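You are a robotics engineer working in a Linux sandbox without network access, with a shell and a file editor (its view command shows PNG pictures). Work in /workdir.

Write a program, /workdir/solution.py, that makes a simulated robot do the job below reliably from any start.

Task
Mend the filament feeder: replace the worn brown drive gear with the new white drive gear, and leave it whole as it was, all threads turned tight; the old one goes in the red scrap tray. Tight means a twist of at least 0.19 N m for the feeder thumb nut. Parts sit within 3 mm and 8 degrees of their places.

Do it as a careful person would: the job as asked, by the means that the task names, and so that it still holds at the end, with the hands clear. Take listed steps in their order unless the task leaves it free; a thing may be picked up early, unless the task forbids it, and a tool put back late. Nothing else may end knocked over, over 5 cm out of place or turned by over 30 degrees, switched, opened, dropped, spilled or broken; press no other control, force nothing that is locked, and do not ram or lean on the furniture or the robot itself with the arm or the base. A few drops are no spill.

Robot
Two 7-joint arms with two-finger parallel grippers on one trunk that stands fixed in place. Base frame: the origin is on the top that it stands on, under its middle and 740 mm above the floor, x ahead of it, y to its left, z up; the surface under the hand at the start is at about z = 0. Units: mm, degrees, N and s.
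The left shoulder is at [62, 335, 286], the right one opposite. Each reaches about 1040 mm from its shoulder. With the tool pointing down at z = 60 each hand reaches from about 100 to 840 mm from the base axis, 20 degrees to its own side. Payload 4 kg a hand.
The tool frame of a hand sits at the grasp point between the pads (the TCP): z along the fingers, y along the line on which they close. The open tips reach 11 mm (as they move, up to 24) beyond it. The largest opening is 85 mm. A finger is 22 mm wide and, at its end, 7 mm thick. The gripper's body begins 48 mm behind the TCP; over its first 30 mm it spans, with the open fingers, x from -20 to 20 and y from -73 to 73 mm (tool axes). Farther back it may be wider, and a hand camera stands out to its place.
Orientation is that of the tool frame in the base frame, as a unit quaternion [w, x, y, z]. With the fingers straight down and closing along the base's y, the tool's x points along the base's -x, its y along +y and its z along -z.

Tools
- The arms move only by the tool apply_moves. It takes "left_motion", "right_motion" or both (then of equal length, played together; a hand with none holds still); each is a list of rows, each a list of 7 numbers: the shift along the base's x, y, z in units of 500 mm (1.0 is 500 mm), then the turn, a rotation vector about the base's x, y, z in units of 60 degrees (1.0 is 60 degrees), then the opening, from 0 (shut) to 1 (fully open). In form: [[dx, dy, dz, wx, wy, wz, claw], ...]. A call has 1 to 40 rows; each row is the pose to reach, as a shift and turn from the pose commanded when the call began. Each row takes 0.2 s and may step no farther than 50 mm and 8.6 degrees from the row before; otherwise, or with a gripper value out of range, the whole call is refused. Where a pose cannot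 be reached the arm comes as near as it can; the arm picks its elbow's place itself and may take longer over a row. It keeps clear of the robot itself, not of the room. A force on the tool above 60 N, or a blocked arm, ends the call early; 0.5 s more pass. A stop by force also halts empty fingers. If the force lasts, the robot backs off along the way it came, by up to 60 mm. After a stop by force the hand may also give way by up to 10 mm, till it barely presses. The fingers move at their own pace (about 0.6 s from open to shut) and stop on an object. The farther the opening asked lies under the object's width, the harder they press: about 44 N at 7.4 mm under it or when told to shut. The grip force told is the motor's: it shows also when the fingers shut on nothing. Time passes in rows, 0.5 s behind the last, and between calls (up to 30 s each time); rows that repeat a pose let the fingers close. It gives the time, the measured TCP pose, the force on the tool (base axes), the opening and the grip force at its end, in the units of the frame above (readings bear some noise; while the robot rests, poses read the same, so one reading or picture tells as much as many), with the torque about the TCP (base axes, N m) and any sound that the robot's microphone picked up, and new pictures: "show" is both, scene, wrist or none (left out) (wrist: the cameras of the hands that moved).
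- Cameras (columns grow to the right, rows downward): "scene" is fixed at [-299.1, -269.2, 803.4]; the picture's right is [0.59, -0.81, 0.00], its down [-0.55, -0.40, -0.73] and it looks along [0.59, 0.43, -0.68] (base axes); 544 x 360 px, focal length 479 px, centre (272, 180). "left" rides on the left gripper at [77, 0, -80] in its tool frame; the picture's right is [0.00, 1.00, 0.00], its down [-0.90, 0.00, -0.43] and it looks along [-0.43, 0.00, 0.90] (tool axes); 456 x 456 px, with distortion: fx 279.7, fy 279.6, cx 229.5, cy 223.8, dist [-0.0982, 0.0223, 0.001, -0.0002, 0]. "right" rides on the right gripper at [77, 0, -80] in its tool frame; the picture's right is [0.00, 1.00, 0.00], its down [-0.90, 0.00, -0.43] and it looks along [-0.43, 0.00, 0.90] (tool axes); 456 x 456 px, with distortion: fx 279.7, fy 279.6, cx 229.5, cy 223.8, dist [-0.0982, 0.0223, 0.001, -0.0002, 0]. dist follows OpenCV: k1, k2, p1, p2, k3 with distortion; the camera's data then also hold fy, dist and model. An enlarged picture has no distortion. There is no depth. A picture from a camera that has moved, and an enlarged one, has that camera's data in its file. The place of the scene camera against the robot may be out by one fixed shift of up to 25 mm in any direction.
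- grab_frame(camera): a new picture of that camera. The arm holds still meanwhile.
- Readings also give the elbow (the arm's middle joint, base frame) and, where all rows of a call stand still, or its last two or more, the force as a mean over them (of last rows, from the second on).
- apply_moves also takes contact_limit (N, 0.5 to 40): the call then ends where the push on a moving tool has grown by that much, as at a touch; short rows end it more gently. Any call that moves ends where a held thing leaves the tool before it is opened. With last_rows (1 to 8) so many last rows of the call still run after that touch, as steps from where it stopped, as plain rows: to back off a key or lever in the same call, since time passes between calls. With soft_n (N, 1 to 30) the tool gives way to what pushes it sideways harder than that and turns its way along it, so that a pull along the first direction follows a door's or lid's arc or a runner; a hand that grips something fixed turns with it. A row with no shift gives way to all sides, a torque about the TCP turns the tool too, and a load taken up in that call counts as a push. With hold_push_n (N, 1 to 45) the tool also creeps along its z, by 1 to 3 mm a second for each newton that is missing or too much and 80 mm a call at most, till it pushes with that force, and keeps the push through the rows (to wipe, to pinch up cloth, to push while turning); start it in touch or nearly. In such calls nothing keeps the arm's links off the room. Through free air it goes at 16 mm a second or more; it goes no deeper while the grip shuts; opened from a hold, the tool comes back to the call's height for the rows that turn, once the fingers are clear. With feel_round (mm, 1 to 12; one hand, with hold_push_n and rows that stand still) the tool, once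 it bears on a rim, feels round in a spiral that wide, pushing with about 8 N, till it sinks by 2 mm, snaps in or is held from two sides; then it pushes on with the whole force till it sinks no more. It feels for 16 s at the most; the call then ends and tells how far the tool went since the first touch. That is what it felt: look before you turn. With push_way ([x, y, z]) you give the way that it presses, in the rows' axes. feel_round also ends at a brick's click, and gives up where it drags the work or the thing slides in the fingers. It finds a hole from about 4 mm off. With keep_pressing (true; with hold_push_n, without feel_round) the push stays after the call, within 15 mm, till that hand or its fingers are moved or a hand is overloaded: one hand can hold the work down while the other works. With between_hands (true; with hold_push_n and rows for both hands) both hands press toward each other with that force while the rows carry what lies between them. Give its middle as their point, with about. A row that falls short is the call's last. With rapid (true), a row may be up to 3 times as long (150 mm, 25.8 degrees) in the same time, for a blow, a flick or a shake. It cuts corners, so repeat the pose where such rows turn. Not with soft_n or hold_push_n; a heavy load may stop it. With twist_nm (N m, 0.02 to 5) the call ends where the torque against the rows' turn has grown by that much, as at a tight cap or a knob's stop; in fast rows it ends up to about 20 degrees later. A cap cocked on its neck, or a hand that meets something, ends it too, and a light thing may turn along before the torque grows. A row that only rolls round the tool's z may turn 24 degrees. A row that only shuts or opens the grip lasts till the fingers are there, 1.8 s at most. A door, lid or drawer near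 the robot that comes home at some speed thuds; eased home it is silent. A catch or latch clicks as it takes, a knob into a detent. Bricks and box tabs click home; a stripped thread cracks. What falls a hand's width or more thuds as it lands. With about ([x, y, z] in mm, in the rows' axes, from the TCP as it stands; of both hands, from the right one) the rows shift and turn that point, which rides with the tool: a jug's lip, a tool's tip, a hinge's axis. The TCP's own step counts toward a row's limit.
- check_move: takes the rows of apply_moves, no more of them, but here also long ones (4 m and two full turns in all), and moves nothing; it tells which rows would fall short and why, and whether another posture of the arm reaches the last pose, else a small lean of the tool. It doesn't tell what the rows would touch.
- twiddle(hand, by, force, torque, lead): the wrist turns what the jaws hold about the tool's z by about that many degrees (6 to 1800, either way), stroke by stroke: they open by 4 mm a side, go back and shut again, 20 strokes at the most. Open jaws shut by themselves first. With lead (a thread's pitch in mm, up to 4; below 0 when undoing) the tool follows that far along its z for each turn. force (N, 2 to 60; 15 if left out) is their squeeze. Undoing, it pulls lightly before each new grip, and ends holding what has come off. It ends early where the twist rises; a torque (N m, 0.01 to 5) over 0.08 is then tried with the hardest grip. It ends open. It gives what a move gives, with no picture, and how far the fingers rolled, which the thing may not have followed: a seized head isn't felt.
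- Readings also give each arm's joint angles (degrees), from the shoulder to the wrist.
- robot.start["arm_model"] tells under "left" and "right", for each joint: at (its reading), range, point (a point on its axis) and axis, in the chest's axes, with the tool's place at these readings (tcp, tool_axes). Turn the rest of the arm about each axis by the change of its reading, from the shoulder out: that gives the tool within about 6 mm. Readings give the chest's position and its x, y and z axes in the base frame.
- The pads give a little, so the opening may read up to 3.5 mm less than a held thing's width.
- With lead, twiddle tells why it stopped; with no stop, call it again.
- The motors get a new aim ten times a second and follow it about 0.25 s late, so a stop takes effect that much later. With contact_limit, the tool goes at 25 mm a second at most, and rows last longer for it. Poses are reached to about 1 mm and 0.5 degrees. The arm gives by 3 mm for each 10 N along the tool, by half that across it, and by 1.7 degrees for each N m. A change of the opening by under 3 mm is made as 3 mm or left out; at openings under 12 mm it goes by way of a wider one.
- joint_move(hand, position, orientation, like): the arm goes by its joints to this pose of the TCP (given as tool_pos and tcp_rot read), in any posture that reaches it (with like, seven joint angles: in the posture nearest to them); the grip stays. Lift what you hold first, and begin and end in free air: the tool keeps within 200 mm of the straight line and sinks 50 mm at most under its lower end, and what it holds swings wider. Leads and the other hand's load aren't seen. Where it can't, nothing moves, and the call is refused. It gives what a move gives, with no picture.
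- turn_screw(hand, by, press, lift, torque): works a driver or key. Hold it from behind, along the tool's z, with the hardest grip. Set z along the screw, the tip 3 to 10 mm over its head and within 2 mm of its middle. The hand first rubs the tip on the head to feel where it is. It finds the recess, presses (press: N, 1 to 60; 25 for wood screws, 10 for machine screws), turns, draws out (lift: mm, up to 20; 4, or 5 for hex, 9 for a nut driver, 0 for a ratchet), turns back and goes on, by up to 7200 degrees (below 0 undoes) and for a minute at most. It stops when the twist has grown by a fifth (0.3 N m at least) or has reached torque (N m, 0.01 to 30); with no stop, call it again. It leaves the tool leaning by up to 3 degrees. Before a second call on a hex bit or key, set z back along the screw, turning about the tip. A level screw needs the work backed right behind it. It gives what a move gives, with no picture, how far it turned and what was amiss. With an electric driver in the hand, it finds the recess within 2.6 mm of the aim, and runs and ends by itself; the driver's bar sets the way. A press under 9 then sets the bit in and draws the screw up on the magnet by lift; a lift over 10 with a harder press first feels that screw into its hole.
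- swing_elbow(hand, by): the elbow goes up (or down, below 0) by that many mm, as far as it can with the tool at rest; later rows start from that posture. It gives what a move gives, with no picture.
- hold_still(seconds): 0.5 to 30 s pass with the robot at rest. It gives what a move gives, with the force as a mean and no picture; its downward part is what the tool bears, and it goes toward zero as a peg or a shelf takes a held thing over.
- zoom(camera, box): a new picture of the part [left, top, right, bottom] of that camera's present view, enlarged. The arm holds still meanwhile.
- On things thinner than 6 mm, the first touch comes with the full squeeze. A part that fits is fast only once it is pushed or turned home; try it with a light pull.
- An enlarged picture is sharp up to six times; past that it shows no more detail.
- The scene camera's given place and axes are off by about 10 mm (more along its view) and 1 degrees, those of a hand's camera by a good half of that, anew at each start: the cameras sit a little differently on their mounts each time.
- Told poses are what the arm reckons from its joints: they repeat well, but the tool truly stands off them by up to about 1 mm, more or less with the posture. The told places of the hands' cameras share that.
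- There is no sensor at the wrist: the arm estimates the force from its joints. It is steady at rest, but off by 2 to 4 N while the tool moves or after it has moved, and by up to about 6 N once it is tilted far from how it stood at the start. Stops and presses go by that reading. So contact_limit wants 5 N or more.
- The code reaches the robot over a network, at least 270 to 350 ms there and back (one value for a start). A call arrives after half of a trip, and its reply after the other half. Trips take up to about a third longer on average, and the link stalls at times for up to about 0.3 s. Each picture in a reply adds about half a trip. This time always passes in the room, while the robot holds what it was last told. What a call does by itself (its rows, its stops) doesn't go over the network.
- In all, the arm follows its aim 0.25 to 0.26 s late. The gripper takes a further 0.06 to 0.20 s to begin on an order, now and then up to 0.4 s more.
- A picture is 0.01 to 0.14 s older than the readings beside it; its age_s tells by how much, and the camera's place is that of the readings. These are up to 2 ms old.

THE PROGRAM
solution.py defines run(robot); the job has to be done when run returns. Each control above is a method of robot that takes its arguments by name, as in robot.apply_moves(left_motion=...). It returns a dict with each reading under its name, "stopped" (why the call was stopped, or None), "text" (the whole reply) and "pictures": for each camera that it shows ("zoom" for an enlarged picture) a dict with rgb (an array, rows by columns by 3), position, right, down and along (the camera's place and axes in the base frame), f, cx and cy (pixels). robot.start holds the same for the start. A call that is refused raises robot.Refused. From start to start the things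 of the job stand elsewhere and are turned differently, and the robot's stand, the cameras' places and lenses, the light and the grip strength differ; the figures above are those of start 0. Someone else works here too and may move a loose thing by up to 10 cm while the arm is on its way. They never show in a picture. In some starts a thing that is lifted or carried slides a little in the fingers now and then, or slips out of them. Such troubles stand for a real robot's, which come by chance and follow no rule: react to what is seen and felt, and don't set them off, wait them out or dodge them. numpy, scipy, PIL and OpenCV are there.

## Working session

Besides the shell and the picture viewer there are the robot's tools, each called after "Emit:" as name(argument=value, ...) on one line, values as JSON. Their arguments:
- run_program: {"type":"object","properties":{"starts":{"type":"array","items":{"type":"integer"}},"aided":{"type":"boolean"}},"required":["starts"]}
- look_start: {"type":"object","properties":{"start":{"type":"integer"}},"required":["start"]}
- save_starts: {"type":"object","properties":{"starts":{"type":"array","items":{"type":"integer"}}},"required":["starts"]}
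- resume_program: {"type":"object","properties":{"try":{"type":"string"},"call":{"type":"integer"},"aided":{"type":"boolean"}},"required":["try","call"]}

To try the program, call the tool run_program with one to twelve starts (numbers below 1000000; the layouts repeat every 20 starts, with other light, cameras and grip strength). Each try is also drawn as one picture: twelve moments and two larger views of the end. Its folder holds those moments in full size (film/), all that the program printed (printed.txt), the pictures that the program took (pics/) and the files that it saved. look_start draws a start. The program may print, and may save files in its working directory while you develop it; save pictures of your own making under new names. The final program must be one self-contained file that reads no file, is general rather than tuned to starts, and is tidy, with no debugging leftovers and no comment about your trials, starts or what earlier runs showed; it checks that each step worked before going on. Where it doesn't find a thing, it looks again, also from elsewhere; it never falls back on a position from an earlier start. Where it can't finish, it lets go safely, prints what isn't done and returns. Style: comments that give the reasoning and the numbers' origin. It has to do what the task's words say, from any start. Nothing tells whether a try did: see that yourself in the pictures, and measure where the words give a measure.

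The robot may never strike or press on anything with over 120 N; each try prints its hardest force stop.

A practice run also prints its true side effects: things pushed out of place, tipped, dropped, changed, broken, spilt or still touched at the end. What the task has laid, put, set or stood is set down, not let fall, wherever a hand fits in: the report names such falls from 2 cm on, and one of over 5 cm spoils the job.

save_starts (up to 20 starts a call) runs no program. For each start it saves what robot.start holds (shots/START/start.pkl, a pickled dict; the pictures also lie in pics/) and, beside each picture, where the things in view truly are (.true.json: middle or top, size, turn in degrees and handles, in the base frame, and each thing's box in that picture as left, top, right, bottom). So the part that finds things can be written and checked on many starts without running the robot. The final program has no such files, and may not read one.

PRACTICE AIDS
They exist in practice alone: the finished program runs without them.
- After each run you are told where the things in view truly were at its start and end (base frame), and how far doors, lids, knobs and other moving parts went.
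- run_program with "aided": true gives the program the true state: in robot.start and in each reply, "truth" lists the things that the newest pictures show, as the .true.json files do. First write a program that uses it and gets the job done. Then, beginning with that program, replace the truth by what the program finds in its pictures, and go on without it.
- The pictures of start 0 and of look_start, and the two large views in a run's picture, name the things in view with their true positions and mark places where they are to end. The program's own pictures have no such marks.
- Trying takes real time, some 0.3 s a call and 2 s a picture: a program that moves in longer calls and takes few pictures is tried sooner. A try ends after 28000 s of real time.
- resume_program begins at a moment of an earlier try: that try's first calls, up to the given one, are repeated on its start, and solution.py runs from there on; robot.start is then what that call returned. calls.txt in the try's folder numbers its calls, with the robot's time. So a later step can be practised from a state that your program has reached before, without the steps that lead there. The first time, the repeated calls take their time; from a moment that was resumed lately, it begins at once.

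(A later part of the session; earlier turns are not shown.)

```bash
cd /workdir/runs; sed -n 81,195p 025_start148/log.txt | cut -c1-250
```

```text
  613.1 c160 STEP 4
  613.1 c160 take_off gear cover
  613.1 c160   locate gear cover
  616.5 c163     = travel ([234.07, 98.2, 165.0] 89.94 0.00) J [59.0, 30.0, -13.0, 95.0, 8.0, 56.0, 15.0]
  617.9 c165     = accept True gear cover m0.70 mid [234.07, 98.2, 80.0] R(h90.0 t0.0) TRUE [([235.0, 100.0, 80.0], -90.0, 0)]
  620.5 c167   = travel ([234.07, 98.2, 98.5] 89.97 0) J [59.0, 34.0, -13.0, 98.0, 9.0, 49.0, 14.0]
  626.8 c171   = measure_hold True gear cover [0.67] mid [-0.18, 0.0, 18.6] lean 0.2 w 39.9 F 42 m0 -5.48 TRUEHOLD [1.6, 0.5, 18.6] tilt 0
  626.8 c171   = grip post [234.5, 98.26, 0.0]
  626.8 c171   lift
  631.2 c174     = measure_hold True gear cover [0.76] mid [-0.18, 0.0, 18.51] lean 0.2 w 39.9 F 41 m0 -5.32 TRUEHOLD [1.8, 0.6, 18.5] tilt 0
  631.2 c174   set_down .
  636.6 c178     apply_moves {} [340.1, 139.4, 66.4] w 1.5 F [0.1, 1.5, 2.5] T [-0.19, 0.01, 0.04] ['heard: thud', 'stopped in row 4 (right hand): the held thing left the tool; the commanded pose is now the measured one']
  636.6 c178     TROUBLE stopped in row 4 (right hand): the held thing left the tool; the commanded pose is now the measured one
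  636.6 c178 free_hand
  638.1 c179 take_off gear cover
  638.1 c179   locate gear cover
  640.4 c181     = travel ([340.64, 121.93, 250.36] 89.94 0.00) J [51.0, 34.0, -13.0, 71.0, 7.0, 76.0, 26.0]
  640.4 c182     = whole [340.2, 121.8, 249.8] [51.0, 34.0, -13.0, 71.0, 7.0, 76.0, 26.0]
  645.8 c184     = travel ([324.97, 147.21, 250.36] -30.06 0.00) J [68.0, 35.0, 14.0, 69.0, -8.0, 77.0, -85.0]
  645.8 c185     = whole [325.5, 146.7, 249.8] [68.0, 35.0, 14.0, 69.0, -8.0, 77.0, -85.0]
  645.8 c185     search gear cover . [340.1, 139.09, 0.0]
  645.8 c185       see_lying gear cover [332.0, 86.0, -0.0]
  651.2 c187         = travel ([332.6, 120.44, 205.36] 89.94 0.00) J [51.0, 35.0, -14.0, 78.0, 9.0, 68.0, 24.0]
  658.6 c191         = travel ([348.71, 55.87, 205.36] -60.06 0.00) J [68.0, 29.0, 23.0, 89.0, -12.0, 64.0, -102.0]
  670.1 c196         = travel ([301.87, 69.29, 205.36] 209.94 0.00) J [31.0, 34.0, -45.0, 90.0, 25.0, 66.0, 129.0]
  671.5 c198         any_pose 1.6s near [332.0, 86.0, 6.0]
  671.5 c198         = accept False gear cover m0.23 mid [315.52, 84.31, 10.75] R(h70.7 t6.7) TRUE [([340.0, 142.0, 6.0], -90.0, 0)]
  671.5 c198       see_lying gear cover [334.0, 86.0, -0.0]
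  678.2 c200         = travel ([334.6, 120.44, 205.36] 89.94 0.00) J [51.0, 35.0, -13.0, 77.0, 7.0, 68.0, 26.0]
  685.5 c204         = travel ([350.71, 55.87, 205.36] -60.06 0.00) J [69.0, 30.0, 25.0, 88.0, -13.0, 65.0, -101.0]
  697.1 c209         = travel ([303.87, 69.29, 205.36] 209.94 0.00) J [32.0, 33.0, -42.0, 90.0, 24.0, 66.0, 131.0]
  698.5 c211         any_pose 1.7s near [334.0, 86.0, 6.0]
  698.5 c211         = accept False gear cover m0.28 mid [319.58, 91.23, 14.93] R(h74.3 t7.0) TRUE [([340.0, 142.0, 6.0], -90.0, 0)]
  698.5 c211       see_lying gear cover [338.0, 86.0, -0.0]
  705.2 c213         = travel ([338.6, 120.44, 205.36] 89.94 0.00) J [51.0, 35.0, -11.0, 77.0, 7.0, 68.0, 26.0]
  712.5 c217         = travel ([354.71, 55.87, 205.36] -60.06 0.00) J [70.0, 30.0, 27.0, 88.0, -15.0, 65.0, -100.0]
  723.7 c222         = travel ([307.87, 69.29, 205.36] 209.94 0.00) J [33.0, 33.0, -40.0, 89.0, 23.0, 66.0, 132.0]
  725.1 c224         any_pose 1.6s near [338.0, 86.0, 6.0]
  725.1 c224         = accept False gear cover m0.29 mid [317.81, 91.48, 14.43] R(h72.8 t6.5) TRUE [([340.0, 142.0, 6.0], -90.0, 0)]
  725.1 c224       see_lying gear cover [336.0, 86.0, -0.0]
  731.7 c226         = travel ([336.6, 120.44, 205.36] 89.94 0.00) J [53.0, 35.0, -8.0, 78.0, 5.0, 68.0, 28.0]
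  740.0 c231         = travel ([352.71, 55.87, 205.36] -60.06 0.00) J [71.0, 30.0, 29.0, 88.0, -16.0, 66.0, -99.0]
  751.4 c236         = travel ([305.87, 69.29, 205.36] 209.94 0.00) J [34.0, 32.0, -38.0, 90.0, 21.0, 66.0, 133.0]
  752.8 c238         any_pose 1.6s near [336.0, 86.0, 6.0]
  752.8 c238         = accept False gear cover m0.29 mid [317.65, 90.56, 15.07] R(h72.7 t6.1) TRUE [([340.0, 142.0, 6.0], -90.0, 0)]
  752.8 c238     survey False
  760.8 c242       = whole [340.3, -380.0, 329.3] [-17.0, -3.0, -6.0, 105.0, -0.0, 78.0, 141.0]
  764.6 c245       = whole [310.3, -160.5, 330.1] [5.0, 0.0, -28.0, 102.0, 0.0, 78.0, 136.0]
  767.4 c248       = whole [269.3, 40.4, 329.8] [33.0, 20.0, -40.0, 82.0, 13.0, 82.0, 107.0]
  770.2 c251       = whole [239.8, 224.6, 330.4] [60.0, 44.0, -35.0, 43.0, 24.0, 98.0, 97.0]
  778.0 c255       = whole [379.8, 159.7, 329.9] [55.0, 40.0, -4.0, 44.0, 2.0, 96.0, -38.0]
  781.1 c258       = whole [409.4, -80.3, 330.1] [35.0, 17.0, -0.0, 82.0, -0.0, 81.0, -25.0]
  784.9 c261       = whole [420.9, -329.3, 330.1] [10.0, 7.0, 12.0, 95.0, -1.0, 78.0, 2.0]
  784.9 c261     search gear cover . [340.1, 139.09, 0.0]
  784.9 c261       see_lying gear cover [332.0, 86.0, -0.0]
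  790.0 c263         = travel ([349.74, 115.53, 245.36] 59.94 0.00) J [50.0, 34.0, -12.0, 72.0, 7.0, 75.0, -2.0]
  797.4 c267         = travel ([348.71, 55.87, 205.36] -60.06 0.00) J [64.0, 29.0, 16.0, 88.0, -8.0, 64.0, -106.0]
  809.0 c272         = travel ([301.87, 69.29, 205.36] 209.94 0.00) J [28.0, 36.0, -51.0, 90.0, 30.0, 69.0, 125.0]
  810.4 c274         any_pose 1.5s near [332.0, 86.0, 6.0]
  810.4 c274         = accept False gear cover m0.28 mid [316.53, 91.47, 14.04] R(h71.7 t8.2) TRUE [([340.0, 142.0, 6.0], -90.0, 0)]
  810.4 c274       see_lying gear cover [334.0, 86.0, -0.0]
  814.7 c275         swing_elbow [301.7, 69.1, 205.6] [44.2, 28.7, -22.1, 90.5, 11.8, 63.3, 140.7]
  819.1 c277         = travel ([334.6, 120.44, 205.36] 89.94 0.00) J [62.0, 34.0, 6.0, 78.0, -4.0, 68.0, 34.0]
  827.5 c282         = travel ([350.71, 55.87, 205.36] -60.06 0.00) J [82.0, 34.0, 46.0, 89.0, -25.0, 68.0, -91.0]
  838.9 c287         = travel ([303.87, 69.29, 205.36] 209.94 0.00) J [45.0, 29.0, -21.0, 90.0, 11.0, 63.0, 142.0]
  840.3 c289         any_pose 1.5s near [334.0, 86.0, 6.0]
  840.3 c289         = accept False gear cover m0.28 mid [316.05, 90.67, 15.16] R(h71.6 t11.0) TRUE [([340.0, 142.0, 6.0], -90.0, 0)]
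  840.3 c289       see_lying gear cover [338.0, 86.0, -0.0]
  846.8 c291         = travel ([338.6, 120.44, 205.36] 89.94 0.00) J [64.0, 34.0, 9.0, 78.0, -6.0, 68.0, 36.0]
  855.0 c296         = travel ([354.71, 55.87, 205.36] -60.06 0.00) J [81.0, 34.0, 47.0, 88.0, -26.0, 69.0, -90.0]
  866.4 c301         = travel ([307.87, 69.29, 205.36] 209.94 0.00) J [46.0, 29.0, -19.0, 90.0, 10.0, 64.0, 143.0]
  867.8 c303         any_pose 1.9s near [338.0, 86.0, 6.0]
  867.8 c303         = accept False gear cover m0.28 mid [320.45, 91.12, 16.56] R(h74.8 t7.4) TRUE [([340.0, 142.0, 6.0], -90.0, 0)]
  867.8 c303       see_lying gear cover [336.0, 86.0, -0.0]
  874.7 c305         = travel ([336.6, 120.44, 205.36] 89.94 0.00) J [64.0, 35.0, 10.0, 78.0, -6.0, 69.0, 37.0]
  883.0 c310         = travel ([352.71, 55.87, 205.36] -60.06 0.00) J [83.0, 35.0, 50.0, 89.0, -27.0, 69.0, -89.0]
  894.5 c315         = travel ([305.87, 69.29, 205.36] 209.94 0.00) J [47.0, 28.0, -17.0, 90.0, 9.0, 63.0, 143.0]
  895.9 c317         any_pose 1.7s near [336.0, 86.0, 6.0]
  895.9 c317         = accept False gear cover m0.28 mid [317.77, 91.22, 14.36] R(h73.1 t6.7) TRUE [([340.0, 142.0, 6.0], -90.0, 0)]
  895.9 c317     survey True
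  904.2 c321       = whole [375.3, -423.7, 329.8] [-2.0, 3.0, 16.0, 100.0, -1.0, 78.0, 148.0]
  909.8 c325       = whole [344.8, -204.6, 330.3] [18.0, 1.0, -6.0, 101.0, 0.0, 78.0, 146.0]
  913.3 c328       = whole [305.2, -4.9, 329.7] [41.0, 14.0, -15.0, 86.0, 4.0, 80.0, 124.0]
  916.2 c331       = whole [274.8, 179.8, 329.8] [60.0, 36.0, -15.0, 53.0, 9.0, 92.0, 108.0]
  924.1 c335       = whole [414.5, 115.7, 329.1] [59.0, 37.0, 18.0, 50.0, -11.0, 94.0, -25.0]
  927.9 c338       = whole [445.4, -124.2, 330.2] [45.0, 18.0, 24.0, 82.0, -7.0, 82.0, -11.0]
  931.0 c341       = whole [454.9, -376.4, 329.6] [21.0, 13.0, 36.0, 89.0, -8.0, 80.0, 16.0]
  931.0 c341     search gear cover . [340.1, 139.09, 0.0]
  931.0 c341       see_lying gear cover [332.0, 84.0, -0.0]
  939.2 c345         = travel ([332.6, 118.44, 305.36] 89.94 0.00) J [60.0, 30.0, 2.0, 66.0, -1.0, 83.0, 32.0]
  946.5 c349         = travel ([348.71, 53.87, 205.36] -60.06 0.00) J [76.0, 31.0, 37.0, 90.0, -20.0, 66.0, -95.0]
  958.1 c354         = travel ([301.87, 67.29, 205.36] 209.94 0.00) J [40.0, 29.0, -28.0, 91.0, 15.0, 64.0, 138.0]
  959.5 c356         any_pose 1.6s near [332.0, 84.0, 6.0]
  959.5 c356         = accept False gear cover m0.34 mid [339.13, 87.77, 6.0] R(h90.0 t0.0) TRUE [([340.0, 142.0, 6.0], -90.0, 0)]
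  959.5 c356       see_lying gear cover [334.0, 84.0, -0.0]
  966.3 c358         = travel ([334.6, 118.44, 205.36] 89.94 0.00) J [60.0, 34.0, 2.0, 79.0, -1.0, 68.0, 33.0]
  974.8 c363         = travel ([350.71, 53.87, 205.36] -60.06 0.00) J [78.0, 32.0, 40.0, 89.0, -22.0, 66.0, -94.0]
  986.2 c368         = travel ([303.87, 67.29, 205.36] 209.94 0.00) J [41.0, 29.0, -27.0, 90.0, 15.0, 64.0, 138.0]
  987.6 c370         any_pose 1.6s near [334.0, 84.0, 6.0]
  987.6 c370         = accept False gear cover m0.28 mid [317.39, 91.64, 14.9] R(h72.7 t8.4) TRUE [([340.0, 142.0, 6.0], -90.0, 0)]
  987.6 c370       see_lying gear cover [336.0, 84.0, -0.0]
  994.5 c372         = travel ([336.6, 118.44, 205.36] 89.94 0.00) J [60.0, 34.0, 4.0, 78.0, -3.0, 68.0, 34.0]
 1002.8 c377         = travel ([352.71, 53.87, 205.36] -60.06 0.00) J [79.0, 33.0, 42.0, 89.0, -22.0, 68.0, -93.0]
 1014.2 c382         = travel ([305.87, 67.29, 205.36] 209.94 0.00) J [42.0, 29.0, -24.0, 90.0, 13.0, 63.0, 140.0]
 1015.6 c384         any_pose 1.8s near [336.0, 84.0, 6.0]
 1015.6 c384         = accept False gear cover m0.33 mid [338.7, 87.61, 7.17] R(h90.0 t6.6) TRUE [([340.0, 142.0, 6.0], -90.0, 0)]
 1015.6 c384       see_lying gear cover [338.0, 84.0, -0.0]
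 1022.3 c386         = travel ([338.6, 118.44, 205.36] 89.94 0.00) J [61.0, 34.0, 5.0, 78.0, -3.0, 69.0, 34.0]
 1030.6 c391         = travel ([354.71, 53.87, 205.36] -60.06 0.00) J [80.0, 33.0, 44.0, 89.0, -24.0, 68.0, -91.0]
 1042.3 c396         = travel ([307.87, 67.29, 205.36] 209.94 0.00) J [42.0, 29.0, -24.0, 90.0, 13.0, 64.0, 141.0]
 1043.6 c398         any_pose 1.4s near [338.0, 84.0, 6.0]
 1043.6 c398         = accept False gear cover m0.28 mid [320.44, 91.1, 16.72] R(h75.0 t7.7) TRUE [([340.0, 142.0, 6.0], -90.0, 0)]
 1043.6 c398     TROUBLE the gear cover was not found
 1043.6 c398 free_hand
 1043.6 c398 take_off gear cover
```

```bash
cd /workdir/runs; sed -n 81,140p 025_start141/log.txt | cut -c1-250; echo; sed -n '25,58p;99,113p;195,222p' 025_start142/log.txt | cut -c1-250
```

```text
  633.5 c164 STEP 4
  633.5 c164 take_off gear cover
  633.5 c164   locate gear cover
  637.5 c167     = travel ([184.21, 200.47, 165.0] 89.97 0.00) J [74.0, 39.0, -5.0, 78.0, 4.0, 64.0, 10.0]
  638.8 c169     = accept True gear cover m0.70 mid [184.21, 200.47, 80.0] R(h90.0 t0.0) TRUE [([185.0, 200.0, 80.0], -90.0, 0)]
  641.4 c171   = travel ([184.21, 200.47, 98.5] 89.96 0) J [74.0, 42.0, -5.0, 80.0, 4.0, 58.0, 10.0]
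  647.5 c175   = measure_hold True gear cover [0.67] mid [0.48, 0.0, 18.8] lean -0.2 w 40.0 F 42 m0 3.04 TRUEHOLD [-0.8, 0.1, 18.7] tilt 0
  647.5 c175   = grip post [184.83, 201.29, 0.0]
  647.5 c175   lift
  652.0 c178     = measure_hold True gear cover [0.77] mid [0.48, -0.0, 18.84] lean 0.5 w 40.0 F 41 m0 3.33 TRUEHOLD [-0.4, -0.0, 18.7] tilt 0
  652.0 c178   set_down .
  660.5 c182     apply_moves {} [419.4, -190.5, 44.6] w 4.0 F [1.6, -0.7, 0.6] T [0.19, 0.16, 0.09] ['stopped in row 4 (right hand): the held thing left the tool; the commanded pose is now the measured one']
  660.5 c182     TROUBLE stopped in row 4 (right hand): the held thing left the tool; the commanded pose is now the measured one
  660.5 c182 free_hand
  661.9 c183 take_off gear cover
  661.9 c183   locate gear cover
  664.2 c185     = travel ([418.63, -207.72, 250.19] 89.97 0.00) J [14.0, 13.0, -5.0, 102.0, 1.0, 64.0, 70.0]
  664.2 c186     = whole [419.1, -208.8, 250.0] [14.0, 13.0, -5.0, 102.0, 1.0, 64.0, 70.0]
  669.1 c188     = travel ([404.32, -180.63, 250.19] -30.03 0.00) J [31.0, 12.0, 10.0, 104.0, -2.0, 64.0, -50.0]
  669.1 c189     = whole [403.5, -179.8, 250.3] [31.0, 12.0, 10.0, 104.0, -2.0, 64.0, -50.0]
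  669.1 c189     search gear cover . [419.3, -190.04, 0.0]
  669.1 c189       see_lying gear cover [418.0, -140.0, -0.0]
  674.3 c191         = travel ([417.36, -106.08, 245.2] 89.97 0.00) J [23.0, 20.0, -12.0, 95.0, 4.0, 66.0, 54.0]
  680.6 c195         = travel ([447.7, -156.41, 245.2] -30.03 0.00) J [35.0, 19.0, 15.0, 95.0, -5.0, 66.0, -49.0]
  686.5 c199         = travel ([401.59, -169.7, 205.2] -120.03 0.00) J [50.0, 17.0, 32.0, 109.0, -11.0, 57.0, -134.0]
  687.8 c201         any_pose 1.7s near [418.0, -140.0, 6.0]
  687.8 c201         = accept True gear cover m0.37 mid [422.13, -140.06, 9.02] R(h91.0 t5.8) TRUE [([423.0, -192.0, 6.0], -89.0, 0)]
  692.3 c203   = travel ([422.74, -140.06, 27.55] -88.99 0) J [39.0, 36.0, 17.0, 113.0, -17.0, 34.0, -100.0]
  698.4 c207   = measure_hold True gear cover [0.3, 0.31] mid [-0.0, 0.0, 19.53] lean 1.6 w 40.0 F 41 m0 2.33 TRUEHOLD [52.0, -0.2, 22.8] tilt 0
  698.4 c207   = grip post [184.83, 201.29, 0.0]
  698.4 c207   lift
  701.9 c210     = measure_hold False gear cover [0.3, 0.32] mid [-0.0, 0.0, 19.53] lean -0.2 w 40.0 F 41 m0 2.33 TRUEHOLD [53.0, 0.6, 22.8] tilt 1
  701.9 c210   set_down .
  713.5 c215     = travel ([420.0, -190.17, 31.53] 89.97 0.00) J [10.0, 36.0, -16.0, 117.0, 19.0, 30.0, 51.0]
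  715.0 c217     = measure_hold False gear cover [0.28, 0.28] mid [-0.0, 0.0, 19.53] lean -0.2 w 40.0 F 41 m0 2.33 TRUEHOLD [50.2, -0.4, 26.4] tilt 5
  719.9 c220     apply_moves {'contact_limit': 6.5} [420.2, -190.0, 29.0] w 40.0 F [1.0, -1.8, 0.7] T [0.39, 0.05, 0.08] touch
  721.3 c221   locate gear cover
  724.4 c224     = travel ([419.41, -226.47, 162.19] 89.97 0.00) J [-2.0, 22.0, -24.0, 112.0, 11.0, 49.0, 62.0]
  728.3 c228     = travel ([419.43, -207.47, 250.19] 89.97 0.00) J [-2.0, 15.0, -26.0, 102.0, 7.0, 65.0, 64.0]
  728.3 c229     = whole [419.5, -207.5, 251.1] [-2.0, 15.0, -26.0, 102.0, 7.0, 65.0, 64.0]
  733.5 c231     = travel ([405.11, -180.38, 250.19] -30.03 0.00) J [18.0, 13.0, -7.0, 103.0, 2.0, 64.0, -55.0]
  733.5 c232     = whole [404.7, -180.4, 249.3] [18.0, 13.0, -7.0, 103.0, 2.0, 64.0, -55.0]
  733.5 c232     search gear cover . [420.09, -189.79, 0.0]
  738.9 c234       = travel ([413.32, -230.68, 162.19] 89.97 0.00) J [-6.0, 21.0, -28.0, 113.0, 13.0, 48.0, 62.0]
  742.4 c238       = travel ([415.32, -230.68, 162.19] 89.97 0.00) J [-5.0, 22.0, -27.0, 113.0, 13.0, 49.0, 61.0]
  745.7 c242       = travel ([419.32, -230.68, 162.19] 89.97 0.00) J [-5.0, 22.0, -27.0, 112.0, 13.0, 49.0, 61.0]
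  749.0 c246       = travel ([417.32, -230.68, 162.19] 89.97 0.00) J [-6.0, 22.0, -28.0, 112.0, 12.0, 49.0, 62.0]
  750.4 c248       see_lying gear cover [414.0, -194.0, -0.0]
  753.3 c250         = travel ([413.36, -160.08, 205.2] 89.97 0.00) J [3.0, 20.0, -29.0, 105.0, 12.0, 58.0, 52.0]
  759.8 c254         = travel ([443.7, -210.41, 205.2] -30.03 0.00) J [16.0, 19.0, -1.0, 104.0, 0.0, 57.0, -47.0]
  770.3 c259         = travel ([380.08, -194.64, 205.2] 179.97 0.00) J [-15.0, 19.0, -49.0, 111.0, 17.0, 57.0, 139.0]
  771.6 c261         any_pose 1.5s near [414.0, -194.0, 6.0]
  771.6 c261         = accept False gear cover m0.29 mid [395.86, -187.44, 8.18] R(h69.7 t6.3) TRUE [([420.0, -140.0, 6.0], 90.0, 0)]
  771.6 c261       see_lying gear cover [416.0, -194.0, -0.0]
  777.5 c263         = travel ([415.36, -160.08, 205.2] 89.97 0.00) J [6.0, 20.0, -26.0, 104.0, 11.0, 58.0, 54.0]
  785.8 c268         = travel ([433.51, -223.06, 205.2] -60.03 0.00) J [21.0, 17.0, 7.0, 106.0, -2.0, 57.0, -73.0]
  796.3 c273         = travel ([382.08, -194.64, 205.2] 179.97 0.00) J [-12.0, 18.0, -44.0, 112.0, 15.0, 56.0, 141.0]
  797.6 c275         any_pose 2.0s near [416.0, -194.0, 6.0]
  797.6 c275         = accept False gear cover m0.22 mid [395.35, -195.44, 6.0] R(h68.1 t0.0) TRUE [([420.0, -140.0, 6.0], 90.0, 0)]
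  797.6 c275       see_lying gear cover [420.0, -194.0, -0.0]

   83.7 c063 STEP 1
   83.7 c063 take_off feed wheel
   83.7 c063   locate feed wheel
   88.6 c065     = travel ([235.67, 219.03, 165.0] 89.95 0.00) J [74.0, 43.0, 4.0, 70.0, -3.0, 68.0, 20.0]
   90.1 c067     = accept True feed wheel m0.53 mid [235.67, 219.03, 93.5] R(h93.8 t0.0) TRUE [([235.0, 220.0, 94.0], -90.0, 0)]
   92.8 c069   = travel ([235.67, 219.03, 114.0] 89.95 0) J [74.0, 44.0, 4.0, 72.0, -3.0, 63.0, 20.0]
   98.1 c073   = measure_hold True feed wheel [0.42, 0.42] mid [-0.45, -0.0, 20.7] lean -0.6 w 31.8 F 40 m0 1.73 TRUEHOLD [0.7, -0.0, 20.2] tilt 0
   98.1 c073   = grip post [235.04, 218.72, 0.0]
   98.1 c073   lift
  101.3 c074     apply_moves {} [234.9, 218.9, 134.3] w 31.8 F [-0.2, 0.7, -0.2] T [-0.17, -0.1, 0.05] ['heard: pop']
  102.7 c076     = measure_hold True feed wheel [0.36, 0.36] mid [-0.45, -0.0, 20.77] lean 0.3 w 31.8 F 41 m0 1.64 TRUEHOLD [1.2, 0.1, 19.9] tilt 1
  102.7 c076   set_down .
  109.3 c080     = travel ([350.0, 220.5, 36.27] 89.95 0.00) J [64.0, 56.0, 3.0, 64.0, -3.0, 60.0, 30.0]
  110.7 c082     = measure_hold True feed wheel [0.46, 0.46] mid [-0.44, -0.0, 21.08] lean 0.3 w 31.8 F 41 m0 1.62 TRUEHOLD [1.1, 0.4, 20.0] tilt 0
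  116.5 c085     TROUBLE the feed wheel found nothing to stand on
  116.5 c085 free_hand
  119.8 c087   set_down .
  123.6 c091     = travel ([350.0, 220.51, 36.58] 89.95 0.00) J [64.0, 56.0, 4.0, 64.0, -3.0, 59.0, 30.0]
  125.0 c093     = measure_hold True feed wheel [0.46, 0.46] mid [-0.44, -0.0, 19.19] lean 0.7 w 31.1 F 41 m0 2.04 TRUEHOLD [0.7, -0.3, 19.4] tilt 1
  130.9 c096     apply_moves {'contact_limit': 6.5} [350.2, 220.6, 28.6] w 31.1 F [0.7, 0.5, -0.6] T [-0.14, 0.05, 0.07] touch
  133.8 c098 take_off feed wheel
  133.8 c098   locate feed wheel
  136.5 c100     = travel ([350.51, 143.53, 129.0] 89.95 0.00) J [60.0, 42.0, 2.0, 78.0, -2.0, 60.0, 33.0]
  137.9 c102     = accept True feed wheel m0.47 mid [350.47, 220.77, 9.5] R(h112.5 t0.0) TRUE [([350.0, 222.0, 10.0], -101.0, 0)]
  141.5 c104   = travel ([350.47, 220.77, 30.0] 89.95 0) J [63.0, 56.0, 2.0, 64.0, -2.0, 60.0, 29.0]
  146.8 c108   = measure_hold True feed wheel [0.46, 0.46] mid [0.18, -0.0, 20.2] lean -0.1 w 31.1 F 41 m0 1.88 TRUEHOLD [1.3, -0.1, 19.7] tilt 0
  146.8 c108   = grip post [235.04, 218.72, 0.0]
  146.8 c108   lift
  150.9 c111     = measure_hold True feed wheel [0.45, 0.45] mid [0.18, -0.0, 20.19] lean -0.2 w 31.1 F 41 m0 1.58 TRUEHOLD [1.5, -0.1, 19.5] tilt 0
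  150.9 c111   set_down .
  155.8 c115     = travel ([350.0, 219.88, 35.69] 89.95 0.00) J [64.0, 56.0, 3.0, 64.0, -3.0, 60.0, 30.0]
  157.2 c117     = measure_hold True feed wheel [0.43, 0.43] mid [0.18, -0.0, 19.57] lean 0.5 w 31.1 F 41 m0 1.60 TRUEHOLD [1.2, 0.2, 20.5] tilt 0
  163.2 c120     apply_moves {'contact_limit': 6.5} [350.0, 220.0, 29.6] w 31.1 F [-0.9, -0.4, 0.2] T [0.0, -0.16, 0.0] touch
  164.7 c121 STEP 2
  695.2 c199 STEP 4
  695.2 c199 take_off gear cover
  695.2 c199   locate gear cover
  698.6 c202     = travel ([235.65, 199.03, 165.0] 89.95 0.00) J [73.0, 40.0, 3.0, 74.0, -2.0, 66.0, 20.0]
  700.0 c204     = accept True gear cover m0.65 mid [235.65, 199.03, 80.0] R(h90.0 t0.0) TRUE [([235.0, 200.0, 80.0], -90.0, 0)]
  702.7 c206   = travel ([235.65, 199.03, 98.5] 89.98 0) J [73.0, 43.0, 3.0, 78.0, -2.0, 60.0, 20.0]
  708.2 c210   = measure_hold True gear cover [0.62] mid [-0.59, -0.0, 19.0] lean 0.0 w 40.0 F 41 m0 1.79 TRUEHOLD [0.8, -0.4, 19.0] tilt 0
  708.2 c210   = grip post [235.36, 198.57, 0.0]
  708.2 c210   lift
  712.8 c213     = measure_hold True gear cover [0.7] mid [-0.59, -0.0, 18.8] lean 0.2 w 40.0 F 41 m0 1.49 TRUEHOLD [0.5, 0.4, 18.7] tilt 0
  712.8 c213   set_down .
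  719.0 c217     = travel ([140.0, 20.57, 30.8] 89.95 0.00) J [77.0, 33.0, 1.0, 122.0, -1.0, 25.0, 14.0]
  720.4 c219     = measure_hold True gear cover [0.69] mid [-0.59, -0.0, 18.98] lean 0.2 w 40.0 F 41 m0 1.47 TRUEHOLD [0.3, 0.2, 19.2] tilt 0
  725.2 c222     apply_moves {'contact_limit': 6.5} [139.7, 20.9, 25.3] w 40.0 F [0.7, -0.2, 0.1] T [0.11, 0.17, 0.02] touch
  726.9 c223 STEP 5
  928.1 c370 STEP 9
  928.1 c370 put_on gear cover
  928.1 c370   locate gear cover
  931.2 c372     = travel ([140.24, -15.27, 162.0] 89.95 0.00) J [72.0, 14.0, -4.0, 121.0, 2.0, 45.0, 13.0]
  932.6 c374     = accept True gear cover m0.73 mid [140.53, 20.38, 6.0] R(h89.6 t0.0) TRUE [([140.0, 21.0, 6.0], -90.0, 0)]
  935.3 c376   = travel ([140.53, 20.38, 24.5] 89.58 0) J [76.0, 32.0, -2.0, 122.0, 1.0, 26.0, 12.0]
  938.2 c377   apply_moves {'contact_limit': 6.5} [140.4, 20.8, 29.8] w 60.3 F [0.4, -0.3, 2.2] T [-0.05, 0.11, -0.01] touch
  939.7 c378   apply_moves {'contact_limit': 6.5} [140.5, 20.8, 29.7] w 60.3 F [0.8, -0.7, 2.7] T [0.03, 0.16, 0.03] touch
  939.7 c378   TROUBLE the fingers met something before they were round the gear cover
  939.7 c378 free_hand
  941.4 c379 put_on gear cover
  941.4 c379   locate gear cover
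  943.5 c381     = travel ([141.08, -15.22, 162.0] 89.95 0.00) J [73.0, 14.0, -3.0, 121.0, 2.0, 45.0, 13.0]
  944.9 c383     = accept True gear cover m0.71 mid [86.09, 24.94, 6.0] R(h89.5 t0.0) TRUE [([86.0, 26.0, 6.0], -90.0, 0)]
  944.9 c383   TROUBLE the hand has no room there or does not reach
  944.9 c383 free_hand
  946.7 c384 put_on gear cover
  946.7 c384   locate gear cover
  950.9 c387     = travel ([117.19, 7.62, 262.0] 149.95 0.00) J [68.0, 8.0, -14.0, 107.0, 2.0, 65.0, 67.0]
  952.3 c389     = accept True gear cover m0.60 mid [87.0, 24.63, 6.0] R(h89.5 t0.0) TRUE [([86.0, 26.0, 6.0], -90.0, 0)]
  952.3 c389   TROUBLE the hand has no room there or does not reach
  952.3 c389 free_hand
  952.3 c389 put_on gear cover
  952.3 c389   locate gear cover
  954.6 c391     = travel ([118.1, 7.31, 262.0] 149.95 0.00) J [69.0, 9.0, -14.0, 106.0, 2.0, 66.0, 67.0]
  955.9 c393     = accept True gear cover m0.60 mid [86.86, 24.81, 6.0] R(h89.5 t0.0) TRUE [([86.0, 26.0, 6.0], -90.0, 0)]
  955.9 c393   TROUBLE the hand has no room there or does not reach
  955.9 c393 free_hand
```

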